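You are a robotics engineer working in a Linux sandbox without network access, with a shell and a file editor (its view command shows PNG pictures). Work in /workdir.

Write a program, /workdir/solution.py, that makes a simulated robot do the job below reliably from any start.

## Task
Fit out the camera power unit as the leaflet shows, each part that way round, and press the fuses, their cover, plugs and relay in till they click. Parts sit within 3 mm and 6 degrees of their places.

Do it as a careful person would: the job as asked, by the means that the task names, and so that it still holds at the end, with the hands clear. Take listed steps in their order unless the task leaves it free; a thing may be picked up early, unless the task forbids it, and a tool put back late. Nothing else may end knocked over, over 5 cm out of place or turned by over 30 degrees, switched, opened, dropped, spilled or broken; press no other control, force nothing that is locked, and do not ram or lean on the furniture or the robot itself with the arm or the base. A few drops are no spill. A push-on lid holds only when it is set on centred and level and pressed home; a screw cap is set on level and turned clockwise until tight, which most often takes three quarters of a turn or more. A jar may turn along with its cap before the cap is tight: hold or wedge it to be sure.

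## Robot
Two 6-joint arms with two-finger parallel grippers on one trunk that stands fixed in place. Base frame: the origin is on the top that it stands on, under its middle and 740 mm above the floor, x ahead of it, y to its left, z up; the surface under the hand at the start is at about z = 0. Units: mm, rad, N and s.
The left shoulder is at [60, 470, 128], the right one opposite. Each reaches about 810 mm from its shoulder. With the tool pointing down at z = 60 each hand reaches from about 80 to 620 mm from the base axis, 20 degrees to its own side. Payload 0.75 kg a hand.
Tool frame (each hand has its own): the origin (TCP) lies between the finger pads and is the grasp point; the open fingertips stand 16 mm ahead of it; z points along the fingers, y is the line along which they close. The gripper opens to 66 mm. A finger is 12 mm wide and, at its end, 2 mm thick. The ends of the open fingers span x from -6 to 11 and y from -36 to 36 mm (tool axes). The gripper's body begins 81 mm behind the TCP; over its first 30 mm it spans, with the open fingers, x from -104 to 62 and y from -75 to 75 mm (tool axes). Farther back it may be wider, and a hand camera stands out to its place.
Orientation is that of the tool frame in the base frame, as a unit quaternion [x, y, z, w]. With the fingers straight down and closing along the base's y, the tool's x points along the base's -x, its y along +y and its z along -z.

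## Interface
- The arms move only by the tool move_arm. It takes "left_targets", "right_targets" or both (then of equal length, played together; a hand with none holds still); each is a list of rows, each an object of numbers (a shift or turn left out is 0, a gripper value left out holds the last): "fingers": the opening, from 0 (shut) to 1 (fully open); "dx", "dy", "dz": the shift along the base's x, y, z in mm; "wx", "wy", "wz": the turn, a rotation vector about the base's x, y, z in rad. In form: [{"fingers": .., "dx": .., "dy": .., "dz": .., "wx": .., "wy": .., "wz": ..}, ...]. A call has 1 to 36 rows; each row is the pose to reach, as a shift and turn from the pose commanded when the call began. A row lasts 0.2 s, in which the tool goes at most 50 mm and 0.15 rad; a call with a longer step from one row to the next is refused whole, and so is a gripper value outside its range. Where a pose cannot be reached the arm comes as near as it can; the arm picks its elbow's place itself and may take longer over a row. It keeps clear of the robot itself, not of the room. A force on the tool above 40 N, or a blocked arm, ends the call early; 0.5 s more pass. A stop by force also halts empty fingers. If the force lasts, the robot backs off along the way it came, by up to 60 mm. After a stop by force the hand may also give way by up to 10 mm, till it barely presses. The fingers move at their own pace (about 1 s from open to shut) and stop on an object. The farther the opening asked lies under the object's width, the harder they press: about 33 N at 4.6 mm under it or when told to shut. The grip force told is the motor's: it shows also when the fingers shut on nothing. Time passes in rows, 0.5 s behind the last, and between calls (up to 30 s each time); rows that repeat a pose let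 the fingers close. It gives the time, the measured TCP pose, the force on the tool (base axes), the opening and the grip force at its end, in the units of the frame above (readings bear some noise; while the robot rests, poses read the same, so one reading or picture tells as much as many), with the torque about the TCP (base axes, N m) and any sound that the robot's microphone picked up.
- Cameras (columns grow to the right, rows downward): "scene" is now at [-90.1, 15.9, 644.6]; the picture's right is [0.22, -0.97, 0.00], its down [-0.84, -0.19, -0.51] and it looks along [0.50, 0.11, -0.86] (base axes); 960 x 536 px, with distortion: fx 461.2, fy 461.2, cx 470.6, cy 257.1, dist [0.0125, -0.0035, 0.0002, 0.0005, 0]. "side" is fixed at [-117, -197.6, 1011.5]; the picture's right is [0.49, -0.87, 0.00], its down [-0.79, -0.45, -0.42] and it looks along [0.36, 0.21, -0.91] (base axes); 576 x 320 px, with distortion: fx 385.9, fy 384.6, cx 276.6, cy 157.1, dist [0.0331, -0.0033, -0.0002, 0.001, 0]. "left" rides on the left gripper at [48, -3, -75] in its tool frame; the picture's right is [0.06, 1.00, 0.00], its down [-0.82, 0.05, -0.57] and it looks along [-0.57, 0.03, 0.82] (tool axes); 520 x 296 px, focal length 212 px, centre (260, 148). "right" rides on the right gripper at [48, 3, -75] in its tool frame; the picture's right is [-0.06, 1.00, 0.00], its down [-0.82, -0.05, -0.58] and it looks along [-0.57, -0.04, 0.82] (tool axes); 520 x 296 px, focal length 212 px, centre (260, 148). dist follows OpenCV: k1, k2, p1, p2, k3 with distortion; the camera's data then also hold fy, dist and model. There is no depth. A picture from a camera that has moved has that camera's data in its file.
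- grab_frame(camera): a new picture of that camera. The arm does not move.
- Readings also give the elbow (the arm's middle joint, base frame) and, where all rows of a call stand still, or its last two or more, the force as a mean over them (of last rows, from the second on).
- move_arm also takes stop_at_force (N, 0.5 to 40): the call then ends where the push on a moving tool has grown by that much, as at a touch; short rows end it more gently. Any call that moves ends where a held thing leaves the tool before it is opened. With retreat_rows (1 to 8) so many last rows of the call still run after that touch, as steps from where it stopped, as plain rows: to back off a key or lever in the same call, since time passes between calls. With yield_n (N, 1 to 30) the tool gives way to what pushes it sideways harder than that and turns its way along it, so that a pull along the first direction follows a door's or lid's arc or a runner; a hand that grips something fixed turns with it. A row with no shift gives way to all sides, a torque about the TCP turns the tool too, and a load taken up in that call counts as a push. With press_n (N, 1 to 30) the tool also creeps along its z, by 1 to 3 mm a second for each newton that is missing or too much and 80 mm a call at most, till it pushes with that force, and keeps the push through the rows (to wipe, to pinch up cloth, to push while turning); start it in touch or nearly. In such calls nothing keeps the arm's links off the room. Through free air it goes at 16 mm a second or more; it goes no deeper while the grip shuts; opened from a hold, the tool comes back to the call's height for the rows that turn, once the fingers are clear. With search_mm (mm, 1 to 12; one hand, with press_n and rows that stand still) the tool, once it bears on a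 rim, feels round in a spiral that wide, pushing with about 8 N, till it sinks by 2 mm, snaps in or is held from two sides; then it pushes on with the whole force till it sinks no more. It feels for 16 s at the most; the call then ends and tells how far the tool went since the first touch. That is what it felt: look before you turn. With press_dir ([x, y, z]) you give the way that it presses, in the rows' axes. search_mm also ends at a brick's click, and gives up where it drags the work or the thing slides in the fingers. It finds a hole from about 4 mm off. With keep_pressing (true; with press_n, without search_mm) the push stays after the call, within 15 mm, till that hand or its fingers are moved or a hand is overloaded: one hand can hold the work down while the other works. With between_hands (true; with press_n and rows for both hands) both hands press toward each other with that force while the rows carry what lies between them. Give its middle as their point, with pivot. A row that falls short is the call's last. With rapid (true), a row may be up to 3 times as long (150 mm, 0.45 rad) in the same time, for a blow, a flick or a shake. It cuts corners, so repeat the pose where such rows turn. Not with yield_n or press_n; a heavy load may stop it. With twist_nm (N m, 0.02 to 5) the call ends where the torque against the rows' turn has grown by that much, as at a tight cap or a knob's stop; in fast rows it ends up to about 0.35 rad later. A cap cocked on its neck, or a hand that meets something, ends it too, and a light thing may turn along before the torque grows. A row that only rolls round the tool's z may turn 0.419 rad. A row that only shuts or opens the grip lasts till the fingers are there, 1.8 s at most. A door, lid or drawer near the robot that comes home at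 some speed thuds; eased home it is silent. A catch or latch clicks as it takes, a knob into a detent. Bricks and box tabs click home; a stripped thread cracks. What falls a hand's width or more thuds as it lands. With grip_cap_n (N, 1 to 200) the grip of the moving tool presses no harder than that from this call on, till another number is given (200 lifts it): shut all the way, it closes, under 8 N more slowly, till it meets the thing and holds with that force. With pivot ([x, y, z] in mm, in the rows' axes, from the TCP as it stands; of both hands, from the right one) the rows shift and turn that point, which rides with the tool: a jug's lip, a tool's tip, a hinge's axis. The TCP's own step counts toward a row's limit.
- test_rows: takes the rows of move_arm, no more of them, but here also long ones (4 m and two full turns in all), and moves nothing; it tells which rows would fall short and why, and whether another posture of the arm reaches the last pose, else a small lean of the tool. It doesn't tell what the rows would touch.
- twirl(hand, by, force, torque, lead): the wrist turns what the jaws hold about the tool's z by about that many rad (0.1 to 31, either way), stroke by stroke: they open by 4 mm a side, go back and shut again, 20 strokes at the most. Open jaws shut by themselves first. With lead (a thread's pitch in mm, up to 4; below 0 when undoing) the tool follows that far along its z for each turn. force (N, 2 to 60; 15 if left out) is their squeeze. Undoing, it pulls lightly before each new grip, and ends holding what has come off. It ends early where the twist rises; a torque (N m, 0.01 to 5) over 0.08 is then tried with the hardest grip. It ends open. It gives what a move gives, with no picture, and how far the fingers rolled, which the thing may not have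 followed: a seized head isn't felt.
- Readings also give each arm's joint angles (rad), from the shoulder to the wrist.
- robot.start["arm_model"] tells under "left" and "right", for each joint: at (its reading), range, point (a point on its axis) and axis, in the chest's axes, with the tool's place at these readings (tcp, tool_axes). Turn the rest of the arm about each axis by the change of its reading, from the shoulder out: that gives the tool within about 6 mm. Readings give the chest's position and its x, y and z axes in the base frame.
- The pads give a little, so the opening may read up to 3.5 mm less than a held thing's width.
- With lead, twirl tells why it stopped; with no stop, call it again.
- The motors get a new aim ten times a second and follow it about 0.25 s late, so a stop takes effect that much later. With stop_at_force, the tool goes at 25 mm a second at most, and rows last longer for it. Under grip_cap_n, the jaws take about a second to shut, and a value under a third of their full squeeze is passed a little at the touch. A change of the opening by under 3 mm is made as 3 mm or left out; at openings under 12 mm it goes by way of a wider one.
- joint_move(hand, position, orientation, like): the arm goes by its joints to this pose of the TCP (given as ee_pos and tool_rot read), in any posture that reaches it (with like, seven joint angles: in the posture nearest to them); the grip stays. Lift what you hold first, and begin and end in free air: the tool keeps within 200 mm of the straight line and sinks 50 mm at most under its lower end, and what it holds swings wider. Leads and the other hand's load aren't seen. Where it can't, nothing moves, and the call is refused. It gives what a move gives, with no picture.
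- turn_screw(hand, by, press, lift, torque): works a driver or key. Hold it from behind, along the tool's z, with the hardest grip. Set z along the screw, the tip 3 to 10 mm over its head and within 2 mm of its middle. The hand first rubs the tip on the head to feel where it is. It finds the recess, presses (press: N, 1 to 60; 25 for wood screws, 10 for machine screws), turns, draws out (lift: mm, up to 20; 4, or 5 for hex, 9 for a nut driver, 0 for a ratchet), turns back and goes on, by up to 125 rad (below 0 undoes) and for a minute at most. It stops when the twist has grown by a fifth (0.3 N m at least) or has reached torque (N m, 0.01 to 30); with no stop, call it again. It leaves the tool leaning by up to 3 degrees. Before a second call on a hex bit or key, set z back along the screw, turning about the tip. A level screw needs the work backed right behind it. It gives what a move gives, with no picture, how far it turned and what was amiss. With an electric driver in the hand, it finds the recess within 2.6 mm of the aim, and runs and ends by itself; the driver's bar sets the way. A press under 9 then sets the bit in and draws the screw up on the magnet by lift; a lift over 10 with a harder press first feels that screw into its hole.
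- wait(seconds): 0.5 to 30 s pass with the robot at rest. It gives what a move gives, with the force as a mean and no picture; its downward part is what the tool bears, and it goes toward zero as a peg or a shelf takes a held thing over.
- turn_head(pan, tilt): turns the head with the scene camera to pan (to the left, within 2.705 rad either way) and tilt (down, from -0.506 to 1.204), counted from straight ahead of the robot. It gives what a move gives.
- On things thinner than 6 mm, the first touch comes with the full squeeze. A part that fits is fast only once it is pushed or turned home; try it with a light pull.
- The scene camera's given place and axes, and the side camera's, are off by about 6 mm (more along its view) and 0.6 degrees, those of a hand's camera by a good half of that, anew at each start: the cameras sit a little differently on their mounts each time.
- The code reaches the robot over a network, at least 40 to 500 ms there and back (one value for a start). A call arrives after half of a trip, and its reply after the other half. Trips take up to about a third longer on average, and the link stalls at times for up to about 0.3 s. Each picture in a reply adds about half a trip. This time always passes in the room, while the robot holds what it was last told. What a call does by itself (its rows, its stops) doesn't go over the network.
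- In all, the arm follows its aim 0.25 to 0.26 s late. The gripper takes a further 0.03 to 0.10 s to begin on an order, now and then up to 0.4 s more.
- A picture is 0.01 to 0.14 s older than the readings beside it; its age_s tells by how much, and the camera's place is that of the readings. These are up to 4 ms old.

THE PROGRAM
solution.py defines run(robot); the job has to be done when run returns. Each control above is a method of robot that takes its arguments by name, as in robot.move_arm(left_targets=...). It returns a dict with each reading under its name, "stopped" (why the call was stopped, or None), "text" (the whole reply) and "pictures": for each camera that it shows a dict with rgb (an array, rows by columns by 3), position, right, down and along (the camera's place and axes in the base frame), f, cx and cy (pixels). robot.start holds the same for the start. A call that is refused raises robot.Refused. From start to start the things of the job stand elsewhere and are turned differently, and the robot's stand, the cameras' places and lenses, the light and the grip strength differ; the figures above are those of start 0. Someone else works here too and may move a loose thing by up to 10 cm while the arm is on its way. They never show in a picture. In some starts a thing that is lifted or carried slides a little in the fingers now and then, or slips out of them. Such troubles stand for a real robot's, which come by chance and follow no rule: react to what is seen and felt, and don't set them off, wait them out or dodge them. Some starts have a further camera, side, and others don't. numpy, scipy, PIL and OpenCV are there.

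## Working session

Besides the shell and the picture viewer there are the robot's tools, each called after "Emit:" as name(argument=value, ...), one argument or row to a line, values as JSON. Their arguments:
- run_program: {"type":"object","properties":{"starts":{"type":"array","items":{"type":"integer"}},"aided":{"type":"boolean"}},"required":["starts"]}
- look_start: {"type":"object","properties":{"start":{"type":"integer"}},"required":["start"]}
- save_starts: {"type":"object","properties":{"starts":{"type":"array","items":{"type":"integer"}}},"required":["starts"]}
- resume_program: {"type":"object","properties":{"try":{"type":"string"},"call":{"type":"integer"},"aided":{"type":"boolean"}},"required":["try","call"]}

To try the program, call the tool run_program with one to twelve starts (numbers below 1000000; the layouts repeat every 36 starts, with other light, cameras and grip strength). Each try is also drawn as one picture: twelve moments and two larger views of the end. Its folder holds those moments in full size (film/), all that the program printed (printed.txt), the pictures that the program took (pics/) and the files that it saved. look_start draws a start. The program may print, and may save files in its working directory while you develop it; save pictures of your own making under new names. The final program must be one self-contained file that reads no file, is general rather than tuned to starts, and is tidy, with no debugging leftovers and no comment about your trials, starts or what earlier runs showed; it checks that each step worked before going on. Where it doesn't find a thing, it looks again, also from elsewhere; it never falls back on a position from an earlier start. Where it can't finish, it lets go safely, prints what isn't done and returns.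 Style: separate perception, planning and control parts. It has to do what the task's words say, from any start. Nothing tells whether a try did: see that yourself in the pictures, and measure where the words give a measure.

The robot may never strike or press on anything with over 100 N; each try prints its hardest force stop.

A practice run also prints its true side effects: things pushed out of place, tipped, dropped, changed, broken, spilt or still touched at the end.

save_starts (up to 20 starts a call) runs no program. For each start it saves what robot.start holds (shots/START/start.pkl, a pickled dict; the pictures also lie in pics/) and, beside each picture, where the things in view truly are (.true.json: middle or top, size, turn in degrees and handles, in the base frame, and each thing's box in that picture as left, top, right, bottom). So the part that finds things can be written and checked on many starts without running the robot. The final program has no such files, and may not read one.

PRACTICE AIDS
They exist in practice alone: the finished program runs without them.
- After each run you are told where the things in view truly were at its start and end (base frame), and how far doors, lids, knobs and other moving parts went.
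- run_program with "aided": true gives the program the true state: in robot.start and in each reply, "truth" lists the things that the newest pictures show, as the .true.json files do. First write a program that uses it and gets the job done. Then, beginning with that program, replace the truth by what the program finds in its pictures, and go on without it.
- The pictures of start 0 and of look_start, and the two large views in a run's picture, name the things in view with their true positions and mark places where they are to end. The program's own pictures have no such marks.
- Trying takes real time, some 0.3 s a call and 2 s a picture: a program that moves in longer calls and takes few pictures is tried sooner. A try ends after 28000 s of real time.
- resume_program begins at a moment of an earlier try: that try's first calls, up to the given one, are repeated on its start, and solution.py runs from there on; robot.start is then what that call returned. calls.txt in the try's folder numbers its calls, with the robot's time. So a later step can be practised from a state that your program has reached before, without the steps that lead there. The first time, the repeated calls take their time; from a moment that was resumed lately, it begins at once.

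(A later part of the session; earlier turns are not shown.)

```bash
cd /workdir; cat src/45_fallen.py src/46_survey.py src/48_scene.py
```

```text
def draw_all(picture, things, pixels):
    """The depths and colours that several things on the table would give these pixels."""
    depth = picture.pose[2, 3] / np.maximum(-picture.rays(pixels)[:, 2], 1e-3)
    colours = np.tile(OPPONENT @ TABLE, (len(pixels), 1))
    for thing in things:
        own_depth, own_colours = picture.render(thing.shape, thing.pose, pixels)
        nearer = own_depth < depth
        depth[nearer], colours[nearer] = own_depth[nearer], own_colours[nearer]
    return depth, colours


def edge_maps(colours, ways):
    """For each of so many ways across an edge, how clearly each pixel has such an edge: -1 to 1."""
    slopes = np.stack([cv2.Sobel(colours, cv2.CV_32F, *order, scale=0.2) for order in ((1, 0), (0, 1))], -1)
    across = np.array([cv2.GaussianBlur(np.sum((slopes @ (np.cos(angle), np.sin(angle))) ** 2, 2), (0, 0), 0.6)
                       for angle in np.arange(ways) * np.pi / ways])
    beside = np.roll(across, ways // 2, 0)
    return ((across - beside) / (across + beside + 60)).astype("f4")


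def colour_odds(tone, colours):
    """How well tones suit colours, with some room for the light and for anything else."""
    wanted = tones(colours)
    strength = np.linalg.norm(wanted[..., 1:], axis=-1)
    along = np.sum(tone[..., 1:] * unit(wanted[..., 1:] + 1e-6), -1)
    misses = ((tone[..., 0] - wanted[..., 0]) / 0.45) ** 2 + ((along - 0.85 * strength) / (0.3 * strength + 0.1)) ** 2
    misses += (np.sum(tone[..., 1:] ** 2, -1) - along ** 2) / (0.12 * strength + 0.1) ** 2
    return np.exp(-0.5 * misses) + 0.15


def widened(image):
    return cv2.dilate(image, np.ones((3, 3)))


class Closeup:
    """A picture round a place, as maps of what speaks for a part's edges and colours and isn't due to the known things."""

    WAYS, SIZE = 12, 36

    def __init__(self, picture, shape, point, reach, things):
        self.shape, self.point, self.scale = shape, point, self.SIZE / np.linalg.norm(shape.size)
        self.slide = int(1.5 * reach * self.scale)
        pixel, depth = picture.project(point)
        self.view = view = picture.crop(pixel, int(0.75 * self.SIZE) + self.slide, self.scale * depth / picture.focal)
        depth, drawn = draw_all(view, things, np.indices(view.hidden.shape)[::-1].reshape(2, -1).T)
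        self.depth = depth.reshape(view.hidden.shape)
        drawn = cv2.GaussianBlur(drawn.reshape(view.colours.shape).astype("f4"), (0, 0), 0.8)
        tone = tones(view.colours)
        tone[..., 0] -= np.median((tone - tones(drawn))[..., 0])
        in_view = cv2.dilate(view.hidden.astype("u1"), np.ones((5, 5))) == 0
        edges = edge_maps(view.colours, self.WAYS) * in_view
        edges -= 0.7 * np.clip(np.minimum([widened(way) for way in edge_maps(drawn, self.WAYS)], edges), 0, 1)
        self.palette = np.unique(np.vstack([shape.colours * (1 - shape.shade * share) for share in (0, 0.5, 1)]), axis=0)
        odds = np.array([colour_odds(tone, colour) for colour in self.palette]) / widened(colour_odds(tone, drawn))
        colours = (np.log(odds) * in_view / 2).astype("f4")
        wide = np.array([cv2.GaussianBlur(widened(way), (0, 0), 0.8) for way in edges])
        self.maps, self.rough_maps = np.concatenate([edges, colours]), np.concatenate([wide - wide.mean(), colours])

    def marks(self, pose):
        """The part at this pose as points of its edges and its faces: their maps, pixels, weights and depths."""
        view, shape = self.view, self.shape
        points = apply(pose, shape.points)
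        pixels, depth = view.project(points)
        tangents = view.project(points + shape.tangents @ pose[:3, :3].T)[0] - pixels
        normals, low, high = 0.4 * unit(tangents[:, ::-1] * [1, -1]), pixels.min(0), pixels.max(0)
        sides, side_colours = map(np.array, zip(*(view.render(shape, pose, pixels + gap) for gap in (normals, -normals))))
        shown = (sides.max(0) > depth - 0.5 - 2 / self.scale) & (sides.min(0) > depth - 4 / self.scale)
        shown &= (np.linalg.norm(side_colours[0] - side_colours[1], axis=1) > 9) | np.isinf(sides).any(0)
        ways = np.round(heading(normals[shown].T) / np.pi * self.WAYS).astype(int) % self.WAYS
        inside = np.mgrid[low[0] + 1:high[0]:2.0, low[1] + 1:high[1]:2.0].reshape(2, -1).T
        inner_depth, colours = view.render(shape, pose, inside)
        met = np.isfinite(inner_depth)
        shades = np.linalg.norm(colours[met, None] - self.palette, axis=2).argmin(1)
        weights = np.r_[np.linalg.norm(tangents[shown], axis=1) / (2 * self.SIZE), np.full(met.sum(), 10 / self.SIZE ** 2)]
        return (np.r_[ways, self.WAYS + shades], np.vstack([pixels[shown], inside[met]]), weights.astype("f4"),
                np.r_[depth[shown], inner_depth[met]])

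    def slides(self, shifts):
        """Which of the slides over the picture each shift of the part gives."""
        slides = self.view.project(self.point + shifts)[0] - self.view.project(self.point)[0]
        return np.clip(np.round(slides).astype(int) + self.slide, 0, 2 * self.slide) @ (1, 2 * self.slide + 1)

    def rough_scores(self, pose):
        """The score of the part at about this pose, for each slide over the picture."""
        maps, pixels, weights, _ = self.marks(pose)
        windows = np.lib.stride_tricks.sliding_window_view(self.rough_maps, (2 * self.slide + 1,) * 2, (1, 2))
        corners = np.clip(np.round(pixels).astype(int) - self.slide, 0, windows.shape[1] - 1)
        return weights @ windows[maps, corners[:, 1], corners[:, 0]].reshape(len(maps), -1)

    def score(self, pose):
        maps, pixels, weights, depth = self.marks(pose)
        size = len(self.depth)
        pixels = np.clip(pixels, 0, size - 1)
        shown = depth < self.depth[tuple(np.round(pixels).astype(int).T[::-1])] + 3
        return float(weights * shown @ self.view.sample(pixels + maps[:, None] * (0, size), self.maps.reshape(-1, size)))


def tumbles(kind):
    """Turns, some 20 degrees apart, in which a part may have come to lie."""
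    heights, rounds = np.linspace(-0.99, 0.99, 100), 2.4 * np.arange(100)
    ups = np.vstack([np.eye(3), -np.eye(3), np.c_[(np.sqrt(1 - heights ** 2) * [np.cos(rounds), np.sin(rounds)]).T, heights]])
    ups = ups[np.mod(heading(ups.T) + 0.01, 2 * np.pi) < 2 * np.pi / kind.ways_round]
    return [turn(2, yaw * DEG) @ laid(kind.shape, up) for up in ups for yaw in range(0, 360, 20)]


def recognise_fallen(pictures, part, things):
    """Finds a part that lies any way up, or leans, among known things; gives its pose or None."""
    kind, shape, point = part.kind, part.shape, part.centre
    reach = 13 + 0.15 * np.linalg.norm(shape.size)
    closeups = [Closeup(picture, shape, point, reach, things) for picture in pictures]
    steps = np.arange(-reach, reach, 1.2 / closeups[0].scale)
    shifts = np.stack(np.meshgrid(steps, steps, steps), -1).reshape(-1, 3)
    shifts = shifts[(np.linalg.norm(shifts, axis=1) < 1.25 * reach) & (shifts[:, 2] > 1 - point[2])]
    slides, guesses = [closeup.slides(shifts) for closeup in closeups], []
    for pose in tumbles(kind):
        pose = shift(*(point - apply(pose, shape.centre))) @ pose
        scores = sum(closeup.rough_scores(pose)[chosen] for closeup, chosen in zip(closeups, slides))
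        guesses.append((scores.max(), shift(*shifts[scores.argmax()]) @ pose))

    def judge(pose):
        prior = held_at(belief(2 / closeups[0].scale, 0.12), pose[:3, :3] @ shape.centre)
        pose = fit_edges(pictures, shape, pose, prior, (5, 4, 3, 2) if kind.small else (12, 9, 6, 4, 3, 2), edges_in_clutter).pose
        pose = fit_edges(pictures, shape, pose, prior, (2, 2), edges_as_seen).pose
        afloat = min(clearances(things, apply(pose, shape.points), np.zeros(len(shape.points))).min(), lowest_point(shape, pose))
        return np.mean([closeup.score(pose) for closeup in closeups]) - 0.04 * np.clip(abs(afloat) - 1.5, 0, 8), pose

    options = [judge(pose) for _, pose in sorted(guesses, key=lambda guess: -guess[0])[:16]]
    pose = max(options, key=lambda option: option[0])[1]
    options += [judge(pose @ half_turn(shape, axis)) for axis in range(3)]
    score, pose = max(options, key=lambda option: option[0])
    tint = np.mean([colour_match(picture, kind, pose) for picture in pictures])
    trace("fallen", kind.name, "score", score, "tint", tint, apply(pose, shape.centre), pose[2, :3], "was", point)  #dev
    LAST[:] = score, pose  #dev
    return pose if score > (0.25 if kind.small else 0.18) and tint > 0.1 else None
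LAST = []  #dev


CELL = 2.0
GROUND = np.stack(np.meshgrid(np.arange(-70, 760, CELL), np.arange(-640, 700, CELL), 3.0, indexing="ij"), -1)[:, :, 0]
INSIDE = (np.indices((5, 5, 5)).reshape(3, -1).T + 0.7) / 5.4


def blurred(image, millimetres):
    image = np.asarray(image, "f4")
    if millimetres < 16:
        return cv2.GaussianBlur(image, (0, 0), millimetres / CELL)
    small = cv2.resize(image, None, fx=0.25, fy=0.25, interpolation=cv2.INTER_AREA)
    return cv2.resize(cv2.GaussianBlur(small, (0, 0), millimetres / CELL / 4), image.shape[1::-1])


def grown(mask, millimetres):
    """A mask widened, or with a negative width narrowed."""
    disc = cv2.getStructuringElement(cv2.MORPH_ELLIPSE, (2 * round(abs(millimetres) / CELL) + 1,) * 2)
    return (cv2.dilate if millimetres > 0 else cv2.erode)(mask.astype("u1"), disc) > 0


def patches(mask, least_area):
    """The connected pieces of a mask, the largest first."""
    _, labels, stats, _ = cv2.connectedComponentsWithStats(mask.astype("u1"))
    areas = stats[1:, cv2.CC_STAT_AREA] * CELL ** 2
    return [labels == label + 1 for label in np.argsort(-areas) if areas[label] >= least_area]


def hull(mask):
    return cv2.fillConvexPoly(np.zeros(mask.shape, "u1"), cv2.convexHull(cv2.findNonZero(mask.astype("u1"))), 1) > 0


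def tones(colours):
    """Colours as the logarithm of brightness and two chromas that don't change with the light."""
    bright = np.maximum(colours[..., :1], 0) + 3
    return np.concatenate([np.log(bright), colours[..., 1:] / bright], -1)


class Overview:
    """A picture spread out over the table, each cell with its tone relative to the bare table round it."""

    def __init__(self, picture):
        self.picture, self.pixels = picture, picture.project(GROUND)[0]
        self.seen = picture.shows(GROUND, 10)
        tone = tones(blurred(picture.sample(self.pixels), 1.2))
        smooth = blurred(tone, 2.0)
        near = self.seen & (abs(GROUND[..., 0] - 250) < 250) & (abs(GROUND[..., 1]) < 420)
        grey = near & (np.linalg.norm(smooth[..., 1:], axis=2) < 0.25)
        table = np.median(smooth[grey], axis=0) if grey.any() else np.zeros(3)
        grain = blurred(abs(tone[..., 0] - blurred(tone[..., 0], 4.0)), 3.0)
        even = self.seen & (grain < 0.012 + 2.5 * np.median(grain[grey if grey.any() else ...]))
        for step in range(6):
            self.bare = (even if step else even & near) & np.all(abs(smooth - table) < (0.25, 0.06, 0.06), axis=2)
            self.bare = grown(grown(self.bare, -4), 4)
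            weight = self.bare[..., None]
            table = np.dstack([(blurred(smooth[..., i] * self.bare, width) + 1e-3 * np.broadcast_to(table, tone.shape)[..., i])
                               / (blurred(weight, width) + 1e-3) for i, width in enumerate((30, 120, 120))])
        self.tone = tone - table

    def covered(self, things, margin=3):
        """The cells that these things stand on or hide."""
        return self.picture.sample(self.pixels, self.picture.mask_of(things, margin).astype("f4")) > 0.5

    def filled(self, shape, pose):
        """The share of a thing's place where something other than the bare table shows."""
        points = apply(pose, shape.low[0] + (shape.high[0] - shape.low[0]) * INSIDE)
        cells = (self.picture.point_at(self.picture.project(points)[0], GROUND[0, 0, 2]) - GROUND[0, 0])[:, 1::-1] / CELL
        return self.picture.sample(cells, (self.seen & ~self.bare).astype("f4")).mean()

    def coloured(self, colour, spread=0.22):
        """How much each cell has of a colour, about 1 at the most; a grey goes by darkness alone."""
        wanted = tones(OPPONENT @ colour)
        strength, chroma = np.linalg.norm(wanted[1:]), np.linalg.norm(self.tone[..., 1:], axis=2)
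        dark = np.clip(-self.tone[..., 0] / 0.7, 0, 1) * self.seen
        if strength < 0.1:
            return dark ** 2 * (chroma < 0.12)
        off = np.arccos(np.clip(self.tone[..., 1:] @ wanted[1:] / (strength * chroma + 1e-6), -1, 1))
        amount = np.exp(-0.5 * (off / spread) ** 2) * np.minimum(chroma / strength, strength / (chroma + 1e-6)) * self.seen
        return amount if strength > 0.4 else amount * np.minimum(2 * dark, 1)

    def seeds(self, kind, allowed, count):
        """The places that stand out most by the colour of a kind of part, long stripes aside."""
        size = kind.shape.high[kind.marker] - kind.shape.low[kind.marker]
        amount, length = blurred(self.coloured(kind.colour), 2.0), int((1.3 * size.max() + 25) / CELL)
        amount -= np.maximum(*(cv2.morphologyEx(amount, cv2.MORPH_OPEN, np.ones(line)) for line in ((1, length), (length, 1))))
        score = blurred(amount * allowed, np.median(size) / 3.5)
        cells = np.argwhere((score > 0.025) & (score >= cv2.dilate(score, np.ones((int(0.6 * size.max() / CELL) * 2 + 1,) * 2))))
        cells = sorted(map(tuple, cells), key=lambda cell: -score[cell])[:count]
        return [self.picture.point_at(self.pixels[cell], size.min() / 2 if kind.small else kind.shape.centre[2]) for cell in cells]


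def colour_match(picture, kind, pose):
    """How well the colour of what lies at this pose suits the kind, from 0 to 1."""
    low, high = kind.shape.low[kind.marker], kind.shape.high[kind.marker]
    pixels = picture.project(apply(pose, low + (high - low) * INSIDE))[0]
    drawn = picture.render(kind.shape, pose, pixels)[1]
    wanted = tones(OPPONENT @ kind.colour)[1:]
    own = np.linalg.norm(tones(drawn)[:, 1:] - wanted, axis=1) < 0.15
    if not own.any():
        return 0.3
    seen, strength = np.median(tones(picture.sample(pixels[own]))[:, 1:], axis=0), np.linalg.norm(wanted)
    along = seen @ unit(wanted)
    misses = (along - 0.7 * strength) / (0.25 * strength + 0.08), np.linalg.norm(seen - along * unit(wanted)) / (0.2 * along + 0.06)
    return float(np.exp(-0.5 * np.sum(np.square(misses))))


def spot_part(overview, kind, seed, every_way):
    """The score and pose of a part of this kind that has its marker about at the seed."""
    marker = (kind.shape.low[kind.marker] + kind.shape.high[kind.marker]) / 2
    poses = [shift(*(seed - apply(pose, marker))[:2]) @ pose for pose in resting_poses(kind, 20 if kind.small else 8, every_way)]
    for reach in (7,) if kind.small else (45, 15):
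        matches = match_looks(overview.picture, kind.shape, poses, reach)
        score, pose = max(((score * overview.filled(kind.shape, pose) ** 0.5, pose) for score, pose in matches),
                          key=lambda match: match[0])
        poses = [moved(pose, [0, 0, 0, 0, 0, yaw * DEG]) for yaw in range(-9, 10, 3)]
    return score * colour_match(overview.picture, kind, pose) ** 0.4, pose


def misses_at(missed, kind, place):
    """How often a closer look has missed this kind of part at this place; each miss is given as (kind, point)."""
    return sum(other is kind and np.linalg.norm((place - point)[:2]) < 18 for other, point in missed)


def find_parts(overview, parts, allowed, missed, least):
    """A pose for as many of the parts as show. The big ones go first, as they bear patches in the small ones' colours."""
    found = {}
    for small in (False, True):
        options = []
        for kind in dict.fromkeys(part.kind for part in parts if part.kind.small == small):
            alike = [part for part in parts if part.kind is kind]
            for seed in overview.seeds(kind, allowed, 3 + len(alike)):
                score, pose = spot_part(overview, kind, seed, any(part.tumbled for part in alike))
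                thing = Thing(kind.shape, pose)
                options.append((score - 0.25 * misses_at(missed, kind, thing.centre), kind, thing))
        for score, kind, thing in sorted(options, key=lambda option: -option[0]):
            part = next((part for part in parts if part.kind is kind and part not in found), None)
            apart = [other.shape.distances(apply(inverse(other.pose), [thing.centre]))[0] > 4 for other in found.values()]
            if part is not None and score > least and all(apart):
                found[part] = thing
                thing.score = score  #dev
        allowed = allowed & ~overview.covered(found.values(), 2)
    trace("  spotted", *["%s %d (%d %d)" % (p.kind.name[:4], 100 * t.score, *t.centre[:2]) for p, t in found.items()])  #dev
    return {part: thing.pose for part, thing in found.items()}


LEVEL = belief([8, 8, 0.05], [1e-4, 1e-4, 0.1])


def find_flat(picture, shape, places, degrees, reach):
    """The pose of a thing that stands level near one of the places, or None."""
    options = [option for place in places for option in
               match_looks(picture, shape, [shift(*place[:2]) @ turn(2, yaw * DEG) for yaw in degrees], reach)]
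    score, pose = max(options, key=lambda option: option[0], default=(0.0, None))
    return fit_edges([picture], shape, pose, LEVEL, (5, 4, 3, 2, 2)).pose if score > 0.45 else None


def find_chassis(overview):
    boards = patches(grown(overview.coloured(BOARD_GREEN, 0.3) > 0.3, 4), 6000)
    return find_flat(overview.picture, CHASSIS, [GROUND[board].mean(0) for board in boards[:2]], range(0, 360, 6), 75)


def camera_step(picture, seen, true):
    """How far a fixed camera is off its given place, from a picture that shows the chassis at `seen`."""
    prior = held_at(belief(6, 0.008), picture.pose[:3, 3] - true[:3, 3])
    return true @ inverse(fit_edges([picture], CHASSIS, seen, prior, (3, 2, 2, 2), anchor=true).pose)


def find_boards(overview):
    """The fuse stand, if it is in sight, and the other wooden boards with what they carry."""
    wood = grown(grown(overview.coloured(WOOD, 0.16) > 0.5, -2), 2) & (GROUND[..., 0] < 520) & (GROUND[..., 1] < 400)
    boards = [hull(grown(grown(board, -10), 10)) for board in patches(grown(grown(wood, 16), -16), 6000)]
    stand = find_flat(overview.picture, STAND, [GROUND[board].mean(0) for board in boards], range(-12, 13, 4), 25)
    things = [] if stand is None else [Thing(STAND, stand, 2.0)]
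    for board in boards:
        middle, size, degrees = cv2.minAreaRect(overview.picture.point_at(overview.pixels[board], 8.0)[:, :2].astype("f4"))
        if stand is None or np.linalg.norm(middle - stand[:2, 3]) > 70:
            shape = Shape(box(0, 0, *size, 0, 8, WOOD) + box(0, 0, size[0] - 22, size[1] - 22, 8, 32, WOOD))
            things.append(Thing(shape, shift(*middle) @ turn(2, degrees * DEG), 2.0))
    return things


def find_leaflet(picture):
    pose = shift(520, 130)
    for reach, width, span in ((220, 70, 0), (30, 130, 9), (10, 200, 3)):
        poses = [pose @ turn(2, yaw * DEG) @ LEAFLET_LEAN for yaw in np.unique(np.linspace(-span, span, 7))]
        score, leaning = max(match_looks(picture, LEAFLET, poses, reach, width), key=lambda match: match[0])
        pose = leaning @ inverse(LEAFLET_LEAN)
    return [Thing(LEAFLET, leaning, 6.0)] if score > 0.4 else []


def find_wall(overview):
    """The wall on the left, where the grey top ends in a warm colour."""
    rows = abs(GROUND[:, 0, 0] - 400) < 200
    warm = (np.median(overview.tone[rows, :, 2], axis=0) > 0.08) & (GROUND[0, :, 1] > 480)
    return [Thing(Shape(box(300, 50, 1500, 100, 0, 900, WOOD)), shift(0, GROUND[0, warm.argmax(), 1]), 8.0)] if warm.any() else []


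def find_clutter(overview, known):
    """All else on the table, in strips: what reaches to the far rim stands tall and leans away, the rest lies low."""
    other = grown(grown(overview.seen & ~overview.bare & ~overview.covered(known, 5), -7), 7)
    vivid = overview.seen & (np.linalg.norm(overview.tone[..., 1:], axis=2) > 0.35) & ~overview.covered(known, 5) & ~grown(other, 6)
    things = [Thing(Shape(box(*GROUND[patch].mean(0)[:2], 22, 22, 0, 10, BLACK)), np.eye(4), 2.0) for patch in patches(vivid, 80)]
    for patch in patches(grown(grown(other, 14), -14), 900):
        boxes, tall = [], patch[-5].any()
        for column in range(0, patch.shape[1], 10):
            near, far = (pick(GROUND[patch[:, column:column + 10].any(1), 0, 0], default=None) for pick in (min, max))
            if near is not None:
                y = GROUND[0, column, 1] + 4.5 * CELL
                boxes += box((near + far) / 2, y, far - near + CELL, 10 * CELL, 0, 90 if tall else 55, BLACK)
                boxes += box(near + 120, y, 120, 10 * CELL, 90, 270, BLACK) * bool(tall)
        things.append(Thing(Shape(boxes, 50), np.eye(4), 4.0))
    return things


def ground_under(point, things):
    """The point on the table or on one of the things straight under this one."""
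    above = np.r_[point[:2], 300.0]
    falls = [thing.shape.cast(apply(inverse(thing.pose), above), -thing.pose[2:3, :3])[0][0] for thing in things]
    return above - [0, 0, min(falls + [above[2]])]


def find_arrivals(overview, tones_before, shape, things):
    """The middles of things of about this size that have come to lie on the table or on the known things."""
    picture, (least, middle, most) = overview.picture, np.sort(shape.size)
    after, before = (np.linalg.norm(blurred(tone, 2.0), axis=2) for tone in (overview.tone, tones_before))
    changed = (np.linalg.norm(blurred(overview.tone - tones_before, 2.0), axis=2) > 0.22) & (after > 0.1 + 0.2 * before) & overview.seen
    places = []
    for patch in patches(grown(grown(changed, 4 + most / 8), -4 - most / 8), 0.12 * middle * most):
        pixels = overview.pixels[patch]
        if len(pixels) * CELL ** 2 < 4 * middle * most + 600:
            heights = picture.pose[2, 3] + picture.rays(pixels)[:, 2] * draw_all(picture, things, pixels)[0]
            height = max(np.median(heights) + (least + middle) / 4, np.percentile(heights, 80) + least / 4)
            places.append(picture.point_at((pixels.min(0) + pixels.max(0)) / 2, height))
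    return places


class Scene:
    """What is known of the table."""

    def __init__(self):
        self.parts, self.chassis, self.fixtures = parts_in_order(), Thing(CHASSIS), fixtures()
        self.cover = next(part for part in self.parts if part.kind.name == "fuse cover")
        self.scenery, self.clutter, self.missed = [], [], []
        self.camera_step, self.picture, self.last_overview = np.eye(4), None, None

    def things(self, skip=()):
        everything = self.fixtures + [self.chassis] + self.scenery + self.parts + self.clutter
        return [thing for thing in everything if thing.pose is not None and thing not in skip]

    def seated(self):
        return [part for part in self.parts if part.seated]

    def within_reach(self):
        """The seated parts, but for the fuses once their cover is on."""
        return [part for part in self.seated() if not (self.cover.seated and part.kind.thin)]

    def stand(self):
        return [thing for thing in self.scenery if thing.shape is STAND]

    def backdrop(self):
        """The things that a part may lie on or against, and whose looks are known."""
        return [self.chassis] + self.stand() + self.seated()

    def place_chassis(self, pose):
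        for part in self.seated():
            part.pose = pose @ inverse(self.chassis.pose) @ part.pose
        self.chassis.pose = pose

    def anchor(self, chassis):
        """Sets the head's camera right by the chassis' true pose, and reads its last picture again."""
        self.camera_step = camera_step(self.picture, self.chassis.pose, chassis)
        self.chassis.pose = chassis
        self.update(self.picture)

    def overview(self, picture):
        """The picture spread over the table, without the robot's post and feet but with vivid things in front of them."""
        chroma = np.linalg.norm(picture.colours[..., 1:], axis=2)
        vivid = cv2.dilate((chroma > 25 + 0.4 * picture.colours[..., 0]).astype("u1"), np.ones((5, 5))) > 0
        hidden = picture.hidden | (picture.mask_of(self.fixtures) & ~vivid)
        return Overview(Picture(picture.colours, picture.focal, picture.centre, picture.pose, hidden))

    def open_cells(self, overview, skip=()):
        """The cells where a loose part may show."""
        known = [thing for thing in self.things(skip) if thing not in self.fixtures + self.clutter + self.stand()]
        return ~overview.covered(known, 1) & (GROUND[..., 1] > -430) & (GROUND[..., 0] < 640)

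    def update(self, picture):
        """Takes in a picture from the head."""
        picture.pose = self.camera_step @ picture.pose
        self.picture = picture
        self.last_overview = overview = self.overview(picture)
        keep("survey", picture)  #dev
        self._follow_chassis(overview)
        self.scenery = find_boards(overview) + find_leaflet(picture) + find_wall(overview)
        loose = [part for part in self.parts if not part.seated]
        found = find_parts(overview, loose, self.open_cells(overview, loose), self.missed, 0.3)
        for part in loose:
            part.pose, part.doubt = found.get(part), 2.0
        for part in loose:
            if part.last_seen is None:
                part.table_before = overview.tone
            elif part.tumbled:
                self._follow_fall(part)
        self.note_clutter()

    def _follow_fall(self, part):
        """Takes a part that got away to lie where something new shows near its last known place, or else right there."""
        def way_to(place):
            return np.linalg.norm((place - part.last_seen)[:2])

        places = find_arrivals(self.last_overview, part.table_before, part.shape, self.backdrop())
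        places = [place for place in sorted(places, key=way_to) if way_to(place) < 170
                  and all(np.linalg.norm(place - other.centre) > 9 for other in self.seated())]
        if part.pose is None:
            places.append(ground_under(part.last_seen, self.backdrop()) + [0, 0, part.shape.size.min() / 2])
        place = next((place for place in places if not misses_at(self.missed, part.kind, place)), None)
        trace("  arrivals", *places, "last seen", part.last_seen)  #dev
        if place is not None:
            for other in self.parts:
                if not other.seated and other.pose is not None and np.linalg.norm((other.centre - place)[:2]) < 12:
                    other.pose = part.pose if other.kind is part.kind else None
            part.pose = shift(*(place - part.shape.centre))

    def note_clutter(self):
        self.clutter = find_clutter(self.last_overview, self.things(self.clutter))

    def seek(self, part, picture):
        """Looks for a part in a picture from the hand."""
        overview = self.overview(picture)
        allowed = self.open_cells(overview, [self.chassis])
        part.pose = find_parts(overview, [part], allowed, self.missed, 0.5 if part.kind.small else 0.42).get(part)

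    def _follow_chassis(self, overview):
        if self.chassis.pose is not None:
            fit = fit_edges([overview.picture.without(self.seated())], CHASSIS, self.chassis.pose, LEVEL, (3, 2, 2))
            trace("  chassis from the head", fit.share, fit.count, step_between(self.chassis.pose, fit.pose) * D)  #dev
            if fit.share > 0.6:
                return self.place_chassis(fit.pose)
        found = find_chassis(overview)
        if found is not None:
            self.place_chassis(found)

    def sight_chassis(self, picture):
        """Measures the chassis in a picture from the hand; False if it doesn't show where it was thought to be."""
        picture = picture.without([part for part in self.parts if part.pose is not None])
        fit = fit_edges([picture], CHASSIS, self.chassis.pose, belief(4, 0.01), (6, 4, 3, 2, 2))
        if fit.share < 0.6:
            fit = fit_edges([picture], CHASSIS, slide_edges(picture, CHASSIS, self.chassis.pose, 30), belief(6, 0.03), (8, 6, 4, 3, 2, 2))
        trace("    chassis", fit.share, fit.count, step_between(self.chassis.pose, fit.pose) * D)  #dev
        if fit.share >= 0.6:
            self.place_chassis(fit.pose)
        return fit.share >= 0.6

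    def sight_neighbours(self, pictures, part):
        """Measures the stand and the chassis anew where the part lies close to them."""
        others = [other for other in self.parts if other.pose is not None]
        for thing in self.stand() + [self.chassis]:
            if thing.shape.distances(apply(inverse(thing.pose), [part.centre]))[0] < part.shape.size.max() / 2 + 30:
                fit = fit_edges([picture.without(others) for picture in pictures], thing.shape, thing.pose, belief(3, 0.01),
                                (7, 5, 3, 2, 2))
                trace("    neighbour", fit.share, fit.count, step_between(thing.pose, fit.pose) * D)  #dev
                if fit.share > 0.6 and thing is self.chassis:
                    self.place_chassis(fit.pose)
                elif fit.share > 0.6:
                    thing.pose, thing.doubt = fit.pose, 0.0
```

```bash
cd /workdir; cat src/50_planning.py src/52_grips.py
```

```text
# ======================================================================================
# Planning
# ======================================================================================

FINGER_SECTIONS = np.array([[0.0, -2.6, 9.4, 1.8], [3.4, -2.6, 9.4, 2.0], [36.0, -14.5, 15.3, 17.6],
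                            [52.0, -20.0, 22.0, 24.0], [71.0, -27.0, 30.0, 36.0], [97.0, -27.0, 30.0, 42.0]])
TIP_CORNERS = np.array([[-2.6, 0.0, 16.0], [9.4, 0.0, 16.0]])
TIP = TIP_CORNERS.mean(0)


def finger_balls():
    """Balls (x, y, z, radius) that cover a finger, with y counted from its pad."""
    balls = []
    for back in (0, 3, 6, 9.5, 14, 19, 25, 33, 43, 55, 68, 83):
        low, high, thick = (np.interp(back, FINGER_SECTIONS[:, 0], column) for column in FINGER_SECTIONS.T[1:])
        balls += [(x, y, 16 - back, 0.06 * back) for x in np.linspace(low, high, 3) for y in (0, thick)]
    return np.array(balls)


def housing_balls():
    balls = [(0, 0, z, 38) for z in (-135, -165, -200)]
    for low, high in (((-22, -75, -111), (22, 75, -81)), ((-104, -21, -135), (-60, 21, -92)), ((26, -18, -100), (62, 18, -66))):
        axes = [np.linspace(start, end, int((end - start) / 19) + 2) for start, end in zip(low, high)]
        balls += [(*point, 4) for point in np.stack(np.meshgrid(*axes), -1).reshape(-1, 3)]
    return np.array(balls)


FINGER_BALLS, HOUSING_BALLS = finger_balls(), housing_balls()


def hand_balls(gap):
    fingers = FINGER_BALLS + [0, gap / 2, 0, 0]
    return np.vstack([fingers, fingers * [1, -1, 1, 1], HOUSING_BALLS])


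def load_balls(shape, grip):
    """Balls that cover a held part, in the tool's frame."""
    axes = [np.linspace(low, high, int((high - low) / 14) + 2) for low, high in shape.bounds.T]
    points = apply(inverse(grip), np.stack(np.meshgrid(*axes), -1).reshape(-1, 3))
    return np.c_[points, np.ones(len(points))]


def clearances(things, points, radii):
    """How far each ball keeps off the things, up to 30 mm."""
    least = np.full(len(points), 30.0)
    low, high = points.min(0) - 80, points.max(0) + 80
    for thing in things:
        corners = apply(thing.pose, thing.shape.corners)
        if np.all(corners.max(0) > low) and np.all(corners.min(0) < high):
            local, bounds = apply(inverse(thing.pose), points), thing.shape.bounds
            near = np.flatnonzero(np.maximum(bounds[0] - local, local - bounds[1]).max(1) - radii < 30 + thing.doubt)
            least[near] = np.minimum(least[near], thing.shape.distances(local[near]) - radii[near] - thing.doubt)
    return least


def strain(q):
    """A cost of a posture: it grows toward the joints' limits and a straight wrist or elbow, and is infinite beyond."""
    if q is None or q[4] < 0.25 or q[2] < 0.72 or np.any(abs(q - JOINT_LIMITS.mean(1)) > np.ptp(JOINT_LIMITS, axis=1) / 2 - 0.05):
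        return np.inf
    return 3 * max(0, 0.7 - q[4]) + 2 * max(0, 1.0 - q[2]) + 2 * max(0, q[2] - 2.6) + 2 * np.maximum(0, abs(q[[0, 5]]) - (2.1, 2.7)).sum()


def straight_path(kinematics, start, end, speed):
    """The joint readings along a straight move that starts and ends slowly; None where the arm can't follow."""
    step = step_between(start, end)
    rows = int(1.5 * max(np.linalg.norm(step[:3]), 300 * np.linalg.norm(step[3:])) / speed) + 1
    path = [kinematics.true_joints(moved(start, step * share)) for share in eased(rows)]
    if any(q is None for q in path) or (rows > 1 and abs(np.diff(path, axis=0)).max() > 0.6):
        return None
    return path


class Planner:
    """Finds postures and ways for one arm among the things on the table."""

    def __init__(self, kinematics, scene):
        self.kinematics, self.scene = kinematics, scene

    def clearance(self, path, balls, skip=()):
        """For each posture, how far the arm and these balls on its tool keep off the things, the table and itself.

        The robot keeps clear of its post and of the arm's foot by its own readings, so there the hand counts where it is read.
        """
        things = self.scene.things(skip)
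        points, own = [], []
        for q in path:
            frames = self.kinematics.frames(q)
            shoulder, elbow, wrist = frames[1][:3, 3], frames[2][:3, 3], frames[3][:3, 3]
            hand = apply(self.kinematics.true_pose(q), balls[:, :3])
            bend = apply(frames[1], UPPER_ARM * [0, 0, 1])
            points.append(np.vstack([hand, np.linspace(elbow, wrist, 7), np.linspace(bend, shoulder, 6)[:3]]))
            read = apply(frames[-1], balls[:, :3])
            upper_arm = np.linalg.norm(hand[:, None] - np.linspace(elbow, shoulder, 8)[2:], axis=2).min(1) - 48
            foot = np.maximum(np.linalg.norm((read - shoulder)[:, :2], axis=1) - 112, read[:, 2] - 84)
            post = clearances(self.scene.fixtures[:1], read, balls[:, 3]).min() - 2
            own.append(min((np.minimum(upper_arm, foot) - balls[:, 3]).min(), post))
        points, radii = np.vstack(points), np.tile(np.r_[balls[:, 3], 45, np.full(6, 34), 45, 38, 34], len(path))
        least = np.minimum(clearances(things, points, radii), np.where(radii < 0.7, points[:, 2] + 4, points[:, 2] - radii))
        return np.minimum(least.reshape(len(path), -1).min(1), own)

    def posture(self, pose):
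        q = self.kinematics.true_joints(pose)
        return q if strain(q) < np.inf else None

    def room_at(self, poses, gap, skip=()):
        """The least clearance of the hand at these poses; minus infinity where one is out of reach."""
        path = [self.posture(pose) for pose in poses]
        return -np.inf if any(q is None for q in path) else self.clearance(path, hand_balls(gap), skip).min()

    def _swing(self, start, end, speed):
        """From joints to joints, without sinking under the heights at the ends."""
        ends = self.kinematics.true_pose(start), self.kinematics.true_pose(end)
        rows = int(1.5 * max(np.linalg.norm(ends[1][:3, 3] - ends[0][:3, 3]), 300 * abs(end - start).max()) / speed) + 1
        path = []
        for share in eased(rows):
            q = start + (end - start) * share
            pose = self.kinematics.true_pose(q)
            level = self.posture(shift(z=ends[0][2, 3] * (1 - share) + ends[1][2, 3] * share - pose[2, 3]) @ pose)
            path.append(q if level is None or abs(level - q).max() > 0.5 else level)
        return path

    def _raised(self, pose, height):
        """The pose raised to a height, and drawn in where that would stretch the arm so that its friction reads as a push."""
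        wrist, lift = pose[:3, 3] - HAND * pose[:3, 2] - self.kinematics.foot[:3, 3], max(0, height - pose[2, 3])
        reach = np.sqrt(max(np.linalg.norm(wrist), EASY_REACH) ** 2 - (wrist[2] + lift) ** 2)
        return shift(*unit(wrist[:2]) * min(0, reach - np.linalg.norm(wrist[:2])), lift) @ pose

    def _ways(self, start, goal, speed):
        ends = self.kinematics.true_pose(start), self.kinematics.true_pose(goal)
        middle = (start + goal) / 2
        vias = [np.r_[middle[0] + aside, shoulder, elbow, 0, 1.5, middle[5]]
                for aside in (0, -0.35, 0.35) for shoulder, elbow in ((-0.1, 1.7), (-0.2, 1.3), (0.2, 1.1))]
        for via in [None] + vias:
            for height in (0, 50, 70, 90, 115, 150, 200, 260):
                tops = [self._raised(pose, height) for pose in ends]
                up = straight_path(self.kinematics, ends[0], tops[0], 0.7 * speed)
                down = straight_path(self.kinematics, tops[1], ends[1], 0.6 * speed)
                over = self.posture(tops[1])
                if up is not None and down is not None and over is not None:
                    stops = [up[-1], over] if via is None else [up[-1], via, over]
                    yield up + [q for pair in zip(stops, stops[1:]) for q in self._swing(*pair, speed)] + down

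    def route(self, start, pose, balls, margin, speed, skip=()):
        """The lowest way to a pose that keeps the margin, but for near its ends; None if there is none."""
        goal = self.posture(pose)
        if goal is None:
            return None
        at_ends = self.clearance([start, goal], balls, skip)
        for path in self._ways(start, goal, speed):
            fine = [q for before, after in zip([start] + path, path) for q in ((before + after) / 2, after)]
            tips = np.array([self.kinematics.true_pose(q)[:3, 3] for q in [start] + fine])
            gone = np.cumsum(np.linalg.norm(np.diff(tips, axis=0), axis=1))
            needed = np.minimum(np.minimum(at_ends[0] + 0.1 * gone, at_ends[1] + 0.1 * (gone[-1] - gone)) - 1.5, margin)
            if all(np.all(self.clearance(fine[first::4], balls, skip) >= needed[first::4]) for first in range(min(4, len(fine)))):
                return path
        return None

    def views(self, point, distance, tilts=(-10, 0, 15), margin=14.0, skip=()):
        """Poses from which the camera sees a point past the fingers, with their joint readings."""
        mount = self.kinematics.mount
        sight = mount[:3, 3] + mount[:3, :3] @ unit(np.array([0, -0.08, 1.0])) * distance
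        things, found = self.scene.things(skip), []
        for yaw in np.arange(12) * 30 * DEG:
            for tilt in tilts:
                pose = shift(*point) @ turn(2, yaw) @ turn(1, tilt * DEG) @ DOWN @ shift(*-sight)
                q = self.posture(pose)
                if q is not None and self.clearance([q], hand_balls(FULL_GAP))[0] > margin:
                    ray = np.linspace(point, apply(pose, mount[:3, 3]), 16)[1:]
                    found.append(View(pose, q, unit(ray[-1] - point), min(0, clearances(things, ray, np.full(15, 8.0)).min())))
        return found


@dataclass
class View:
    pose: np.ndarray
    q: np.ndarray
    toward: np.ndarray
    blocked: float


def ranked(views, q, earlier=()):
    """First the views with nothing in the way, near the present posture and from another side than the earlier ones."""
    def cost(view):
        alike = max((view.toward @ toward for toward in earlier), default=0.0)
        return strain(view.q) - 0.3 * view.blocked + 0.4 * abs(view.q - q).max() + 12 * max(0, alike - 0.72)
    return sorted(views, key=cost)


def spread_views(views, q, count):
    """So many views that differ most in their joints, in an order that keeps the ways short."""
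    if not views:
        return []
    weights = np.array([3.0, 2.5, 2.5, 1.0, 1.3, 0.6])
    chosen = [min(views, key=lambda view: abs(view.q - q).max())]
    while len(chosen) < min(count, len(views)):
        chosen.append(max(views, key=lambda view: min(np.linalg.norm((view.q - other.q) * weights) for other in chosen)
                          - strain(view.q)))
    order = [chosen.pop(0)]
    while chosen:
        order.append(chosen.pop(int(np.argmin([abs(view.q - order[-1].q).max() for view in chosen]))))
    return order


@dataclass(eq=False)
class Grip:
    """A way to hold a part: the tool's pose in the part's frame, and the width between the pads.

    A steeply leaning grip lets the hand turn the part by a right angle; `up` is the part's axis that can then point up.
    """
    pose: np.ndarray
    width: float
    depth: float
    cost: float
    up: tuple


def turns_to_stand(kind, up):
    """How often a part that lies this way up must be turned to stand upright."""
    if up[2]:
        return 0 if up[2] > 0 else 2
    return 1 if kind.shape.size[1 if up[0] else 0] < WIDEST else 2


def leaning_tool(tilt, forward, level):
    """The tool over the origin, leaning about y, with the lower corner of its fingertips at this level."""
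    tool = turn(1, tilt * DEG) @ DOWN
    corners = apply(tool, TIP_CORNERS)
    lowest = corners[corners[:, 2].argmin()]
    return shift(forward - (lowest[0] if tilt < -40 else corners[:, 0].mean()), 0, level - lowest[2]) @ tool


def grips_on(kind, up):
    """The ways to hold a part that lies this way up, the cheapest first."""
    low, high = kind.shape.low[0], kind.shape.high[0]
    centre = (low + high) / 2 if kind.small else kind.shape.centre
    grips = []
    for across in (axis for axis in range(3) if not up[axis] and kind.shape.size[axis] < WIDEST):
        width = kind.shape.size[across]
        for closing in (np.eye(3)[across], -np.eye(3)[across]):
            along = np.cross(closing, up)
            length, height = abs(along) @ (high - low), np.abs(up) @ (high - low)
            frame = make_pose(np.where(closing, kind.shape.centre, centre), np.c_[along, closing, up])
            full = min(kind.grip_depth, height - 0.3)
            for share, cost in ((1.0, 0.0), (0.65, 2.0)):
                depth, cost = share * full, cost + (0.0 if across == 1 else 1.0 if across == 0 else 2.0 + 20 / height)
                for tilt, aside in product((0, -15, 15, -30, 30, 40), (0, -45, 45) if length > 120 else (0,)):
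                    tool = leaning_tool(tilt, aside - 0.5 * depth * np.tan(tilt * DEG), height / 2 - depth)
                    grips.append(Grip(frame @ tool, width, depth, cost + abs(tilt) / 25 + abs(aside) / 10, up))
                depth, inset = (depth, 0.2 * full) if kind.small else (share * min(height / 2 + 8, 45), min(length / 2, 45))
                for tilt in (-50, -44) if turns_to_stand(kind, -along) < turns_to_stand(kind, up) else ():
                    tool = leaning_tool(tilt, inset - length / 2, height / 2 - depth)
                    grips.append(Grip(frame @ tool, width, depth, cost + 0.1 * (tilt + 50), tuple(-along)))
    return sorted(grips, key=lambda grip: grip.cost)


def opening_for(planner, part, pose, grip):
    """The widest useful opening with which the hand comes down over the part unhindered, and its clearance."""
    tool, away = pose @ grip.pose, pose[:3, :3] @ upward(pose)
    best = (-np.inf, 0.0)
    for slack in (7.0, 4.0, 2.5):
        gap = min(grip.width + 2 * slack, FULL_GAP)
        room = planner.room_at([tool, shift(*(grip.depth + 8) * away) @ tool], gap, [part])
        best = max(best, (min(room, 1.5), gap))
        if room > 1.5 or room < -6:
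            break
    return best[::-1]


def seats_of(part, chassis):
    return [chassis @ part.seat @ turn(2, 2 * np.pi * way / part.kind.ways_round) for way in range(part.kind.ways_round)]


def best_seat(planner, part, chassis, held, width):
    """Which way round a part held like this goes into its seat best, and the cost of that.

    A thin part is rocked where the arm gives way across it under the push.
    """
    options = []
    for way, seat in enumerate(seats_of(part, chassis)):
        tool = seat @ held
        poses = [shift(z=height) @ tool for height in (part.kind.entry, part.kind.rim + 20)]
        room = planner.room_at(poses, min(width + 8, FULL_GAP), [part])
        if room > -0.5:
            q = planner.posture(poses[0])
            slopes = planner.kinematics.push_slopes(q, TIP)
            give = abs(seat[:3, 0] @ slopes @ (slopes[2] / STIFFNESS)) / 1000
            options.append((strain(q) + max(0, 1 - room / 2) + 7 * give * part.kind.thin, way))
    return min(options, default=(np.inf, None))[::-1]


def free_spots(things, part, chassis):
    """Places on the table with room round them; the roomy ones near the chassis and between the arms come first."""
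    spots = np.mgrid[120:441:20, -220:421:20, 5:6].reshape(3, -1).T.astype(float)
    room = clearances(things, spots, np.full(len(spots), np.linalg.norm(part.shape.size) / 2 + 18))
    costs = np.linalg.norm(spots - (chassis[:3, 3] + [-60, -90, 0]), axis=1) - 6 * room
    return spots[room > 0][np.argsort(costs[room > 0])] * [1, 1, 0]


def places_at(spot, shape, up):
    flat = laid(shape, up)
    return [shift(*spot) @ turn(2, yaw * DEG) @ flat for yaw in range(0, 360, 30)]


def spare_place(planner, part, origin, held, width):
    """Where to lay a held part down again, the same side up as at its origin."""
    for spot in free_spots(planner.scene.things([part]), part, planner.scene.chassis.pose):
        places = places_at(spot, part.shape, upward(origin))
        for place in sorted(places, key=lambda place: strain(planner.posture(place @ held)))[:3]:
            if planner.room_at([shift(z=4) @ place @ held], min(width + 12, FULL_GAP), [part]) > 3:
                return place
    return origin


@dataclass
class Move:
    """One handling of a part: into its seat, or, where it has a place, onto the table."""
    side: str
    grip: Grip
    gap: float
    cost: float
    place: np.ndarray = None


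class Handling:
    """Plans the next move of one part. The left hand fits; either hand may first lay the part down where that is easy."""

    def __init__(self, planners, part, chassis):
        self.planners, self.part, self.chassis = planners, part, chassis
        self.known_prospects = {}

    def pick(self, side, pose, grip):
        """The move that begins with this grip on the part at this pose, or None."""
        planner = self.planners[side]
        q = planner.posture(pose @ grip.pose)
        gap, room = (0.0, -np.inf) if q is None else opening_for(planner, self.part, pose, grip)
        if room < -2.5:
            return None
        failures = sum(np.linalg.norm(step_between(tool, pose @ grip.pose) * [1, 1, 1, 60, 60, 60]) < 12 for tool in self.part.failed_picks)
        return Move(side, grip, gap, grip.cost + strain(q) + 2 * (1.5 - room) + max(0, 14 + grip.width - gap) / 8 + 3 * failures)

    def picks(self, side):
        grips = grips_on(self.part.kind, upward(self.part.pose))
        return filter(None, (self.pick(side, self.part.pose, grip) for grip in grips))

    def fits(self, grip, up):
        """Whether a grip leads into the seat; a large part must be seen standing first."""
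        return grip.up[2] > 0 and (self.part.kind.small or up[2] > 0)

    def prospects(self, up):
        """The left hand's grips on the part when it lies this way up, each with the cost of what must follow."""
        def afterwards(grip):
            turns = turns_to_stand(self.part.kind, grip.up)
            seat = best_seat(self.planners["left"], self.part, self.chassis, grip.pose, grip.width) if self.fits(grip, up) else None
            return seat[1] if seat and seat[0] is not None else 8 + 6 * turns + 6 * (grip.up == up)

        if up not in self.known_prospects:
            prospects = [(afterwards(grip), grip) for grip in grips_on(self.part.kind, up)]
            self.known_prospects[up] = sorted(prospects, key=lambda prospect: prospect[0] + prospect[1].cost)
        return self.known_prospects[up]

    def onward(self, pose, most=np.inf, dearest_sequel=np.inf):
        """The left hand's cheapest move from a pose, with all that must follow counted in; None if it costs over `most`."""
        best = None
        for afterwards, grip in self.prospects(upward(pose)):
            if afterwards + grip.cost >= most:
                break
            move = self.pick("left", pose, grip) if afterwards < dearest_sequel else None
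            if move is not None and move.cost + afterwards < most:
                best, move.cost = move, move.cost + afterwards
                most = move.cost
        return best

    def fitting_move(self):
        return self.onward(self.part.pose, dearest_sequel=8)

    def staging_move(self, sides, most):
        """A move that lays the part down elsewhere or another way up, and costs less than `most` with all that follows."""
        part, options, best = self.part, [], None
        for move in (move for side in sides for move in self.picks(side) if move.grip.cost < 8):
            for up in {upward(part.pose), move.grip.up} - ({(0, 0, 1)} if part.kind.thin else set()):
                afterwards, grip = self.prospects(up)[0]
                cost = move.cost + (part.kind.small and up != upward(part.pose))
                options.append((cost + afterwards + grip.cost, cost, move, up))
        options = sorted(options, key=lambda option: option[0])[:8]
        for rank, spot in enumerate(free_spots(self.planners["left"].scene.things([part]), part, self.chassis)):
            for least, cost, move, up in options:
                planner = self.planners[move.side]
                for place in places_at(spot, part.shape, up) if least < most else ():
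                    here = cost + strain(planner.posture(place @ move.grip.pose)) + 0.01 * rank
                    onward = self.onward(place, most - here) if here < most else None
                    if onward is not None and opening_for(planner, part, place, move.grip)[1] >= 1.5:
                        best = Move(move.side, move.grip, move.gap, here + onward.cost, place)
                        most = best.cost
            if not options or most - options[0][0] < 1.0 + 0.05 * rank:
                break
        return best

    def next_move(self, sides):
        """The part's next handling by one of these hands: straight into its seat if that is easy, else by way of the table."""
        direct = self.fitting_move() if "left" in sides else None
        if direct is not None and direct.cost < 2.5:
            return direct
        return self.staging_move(sides, np.inf if direct is None else direct.cost - 1.2) or direct


def pressing_tool(planner, part, seat, q):
    """The tool's pose in the part's frame, and its opening, with both fingertips side by side on the part's top."""
    lengthwise = turn(2, 0.0 if part.shape.size[1] >= part.shape.size[0] else np.pi / 2)
    gap = min(0.45 * part.shape.size[:2].max(), 50.0)

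    def cost(tool):
        joints = planner.posture(seat @ tool)
        if joints is None:
            return np.inf
        return strain(joints) + 0.2 * abs(joints - q).max() + max(0, 3 - planner.room_at([seat @ tool], gap, [part]))

    return min((shift(z=part.shape.size[2]) @ lengthwise @ turn(2, yaw) @ DOWN @ shift(*-TIP) for yaw in (0, np.pi)), key=cost), gap
```

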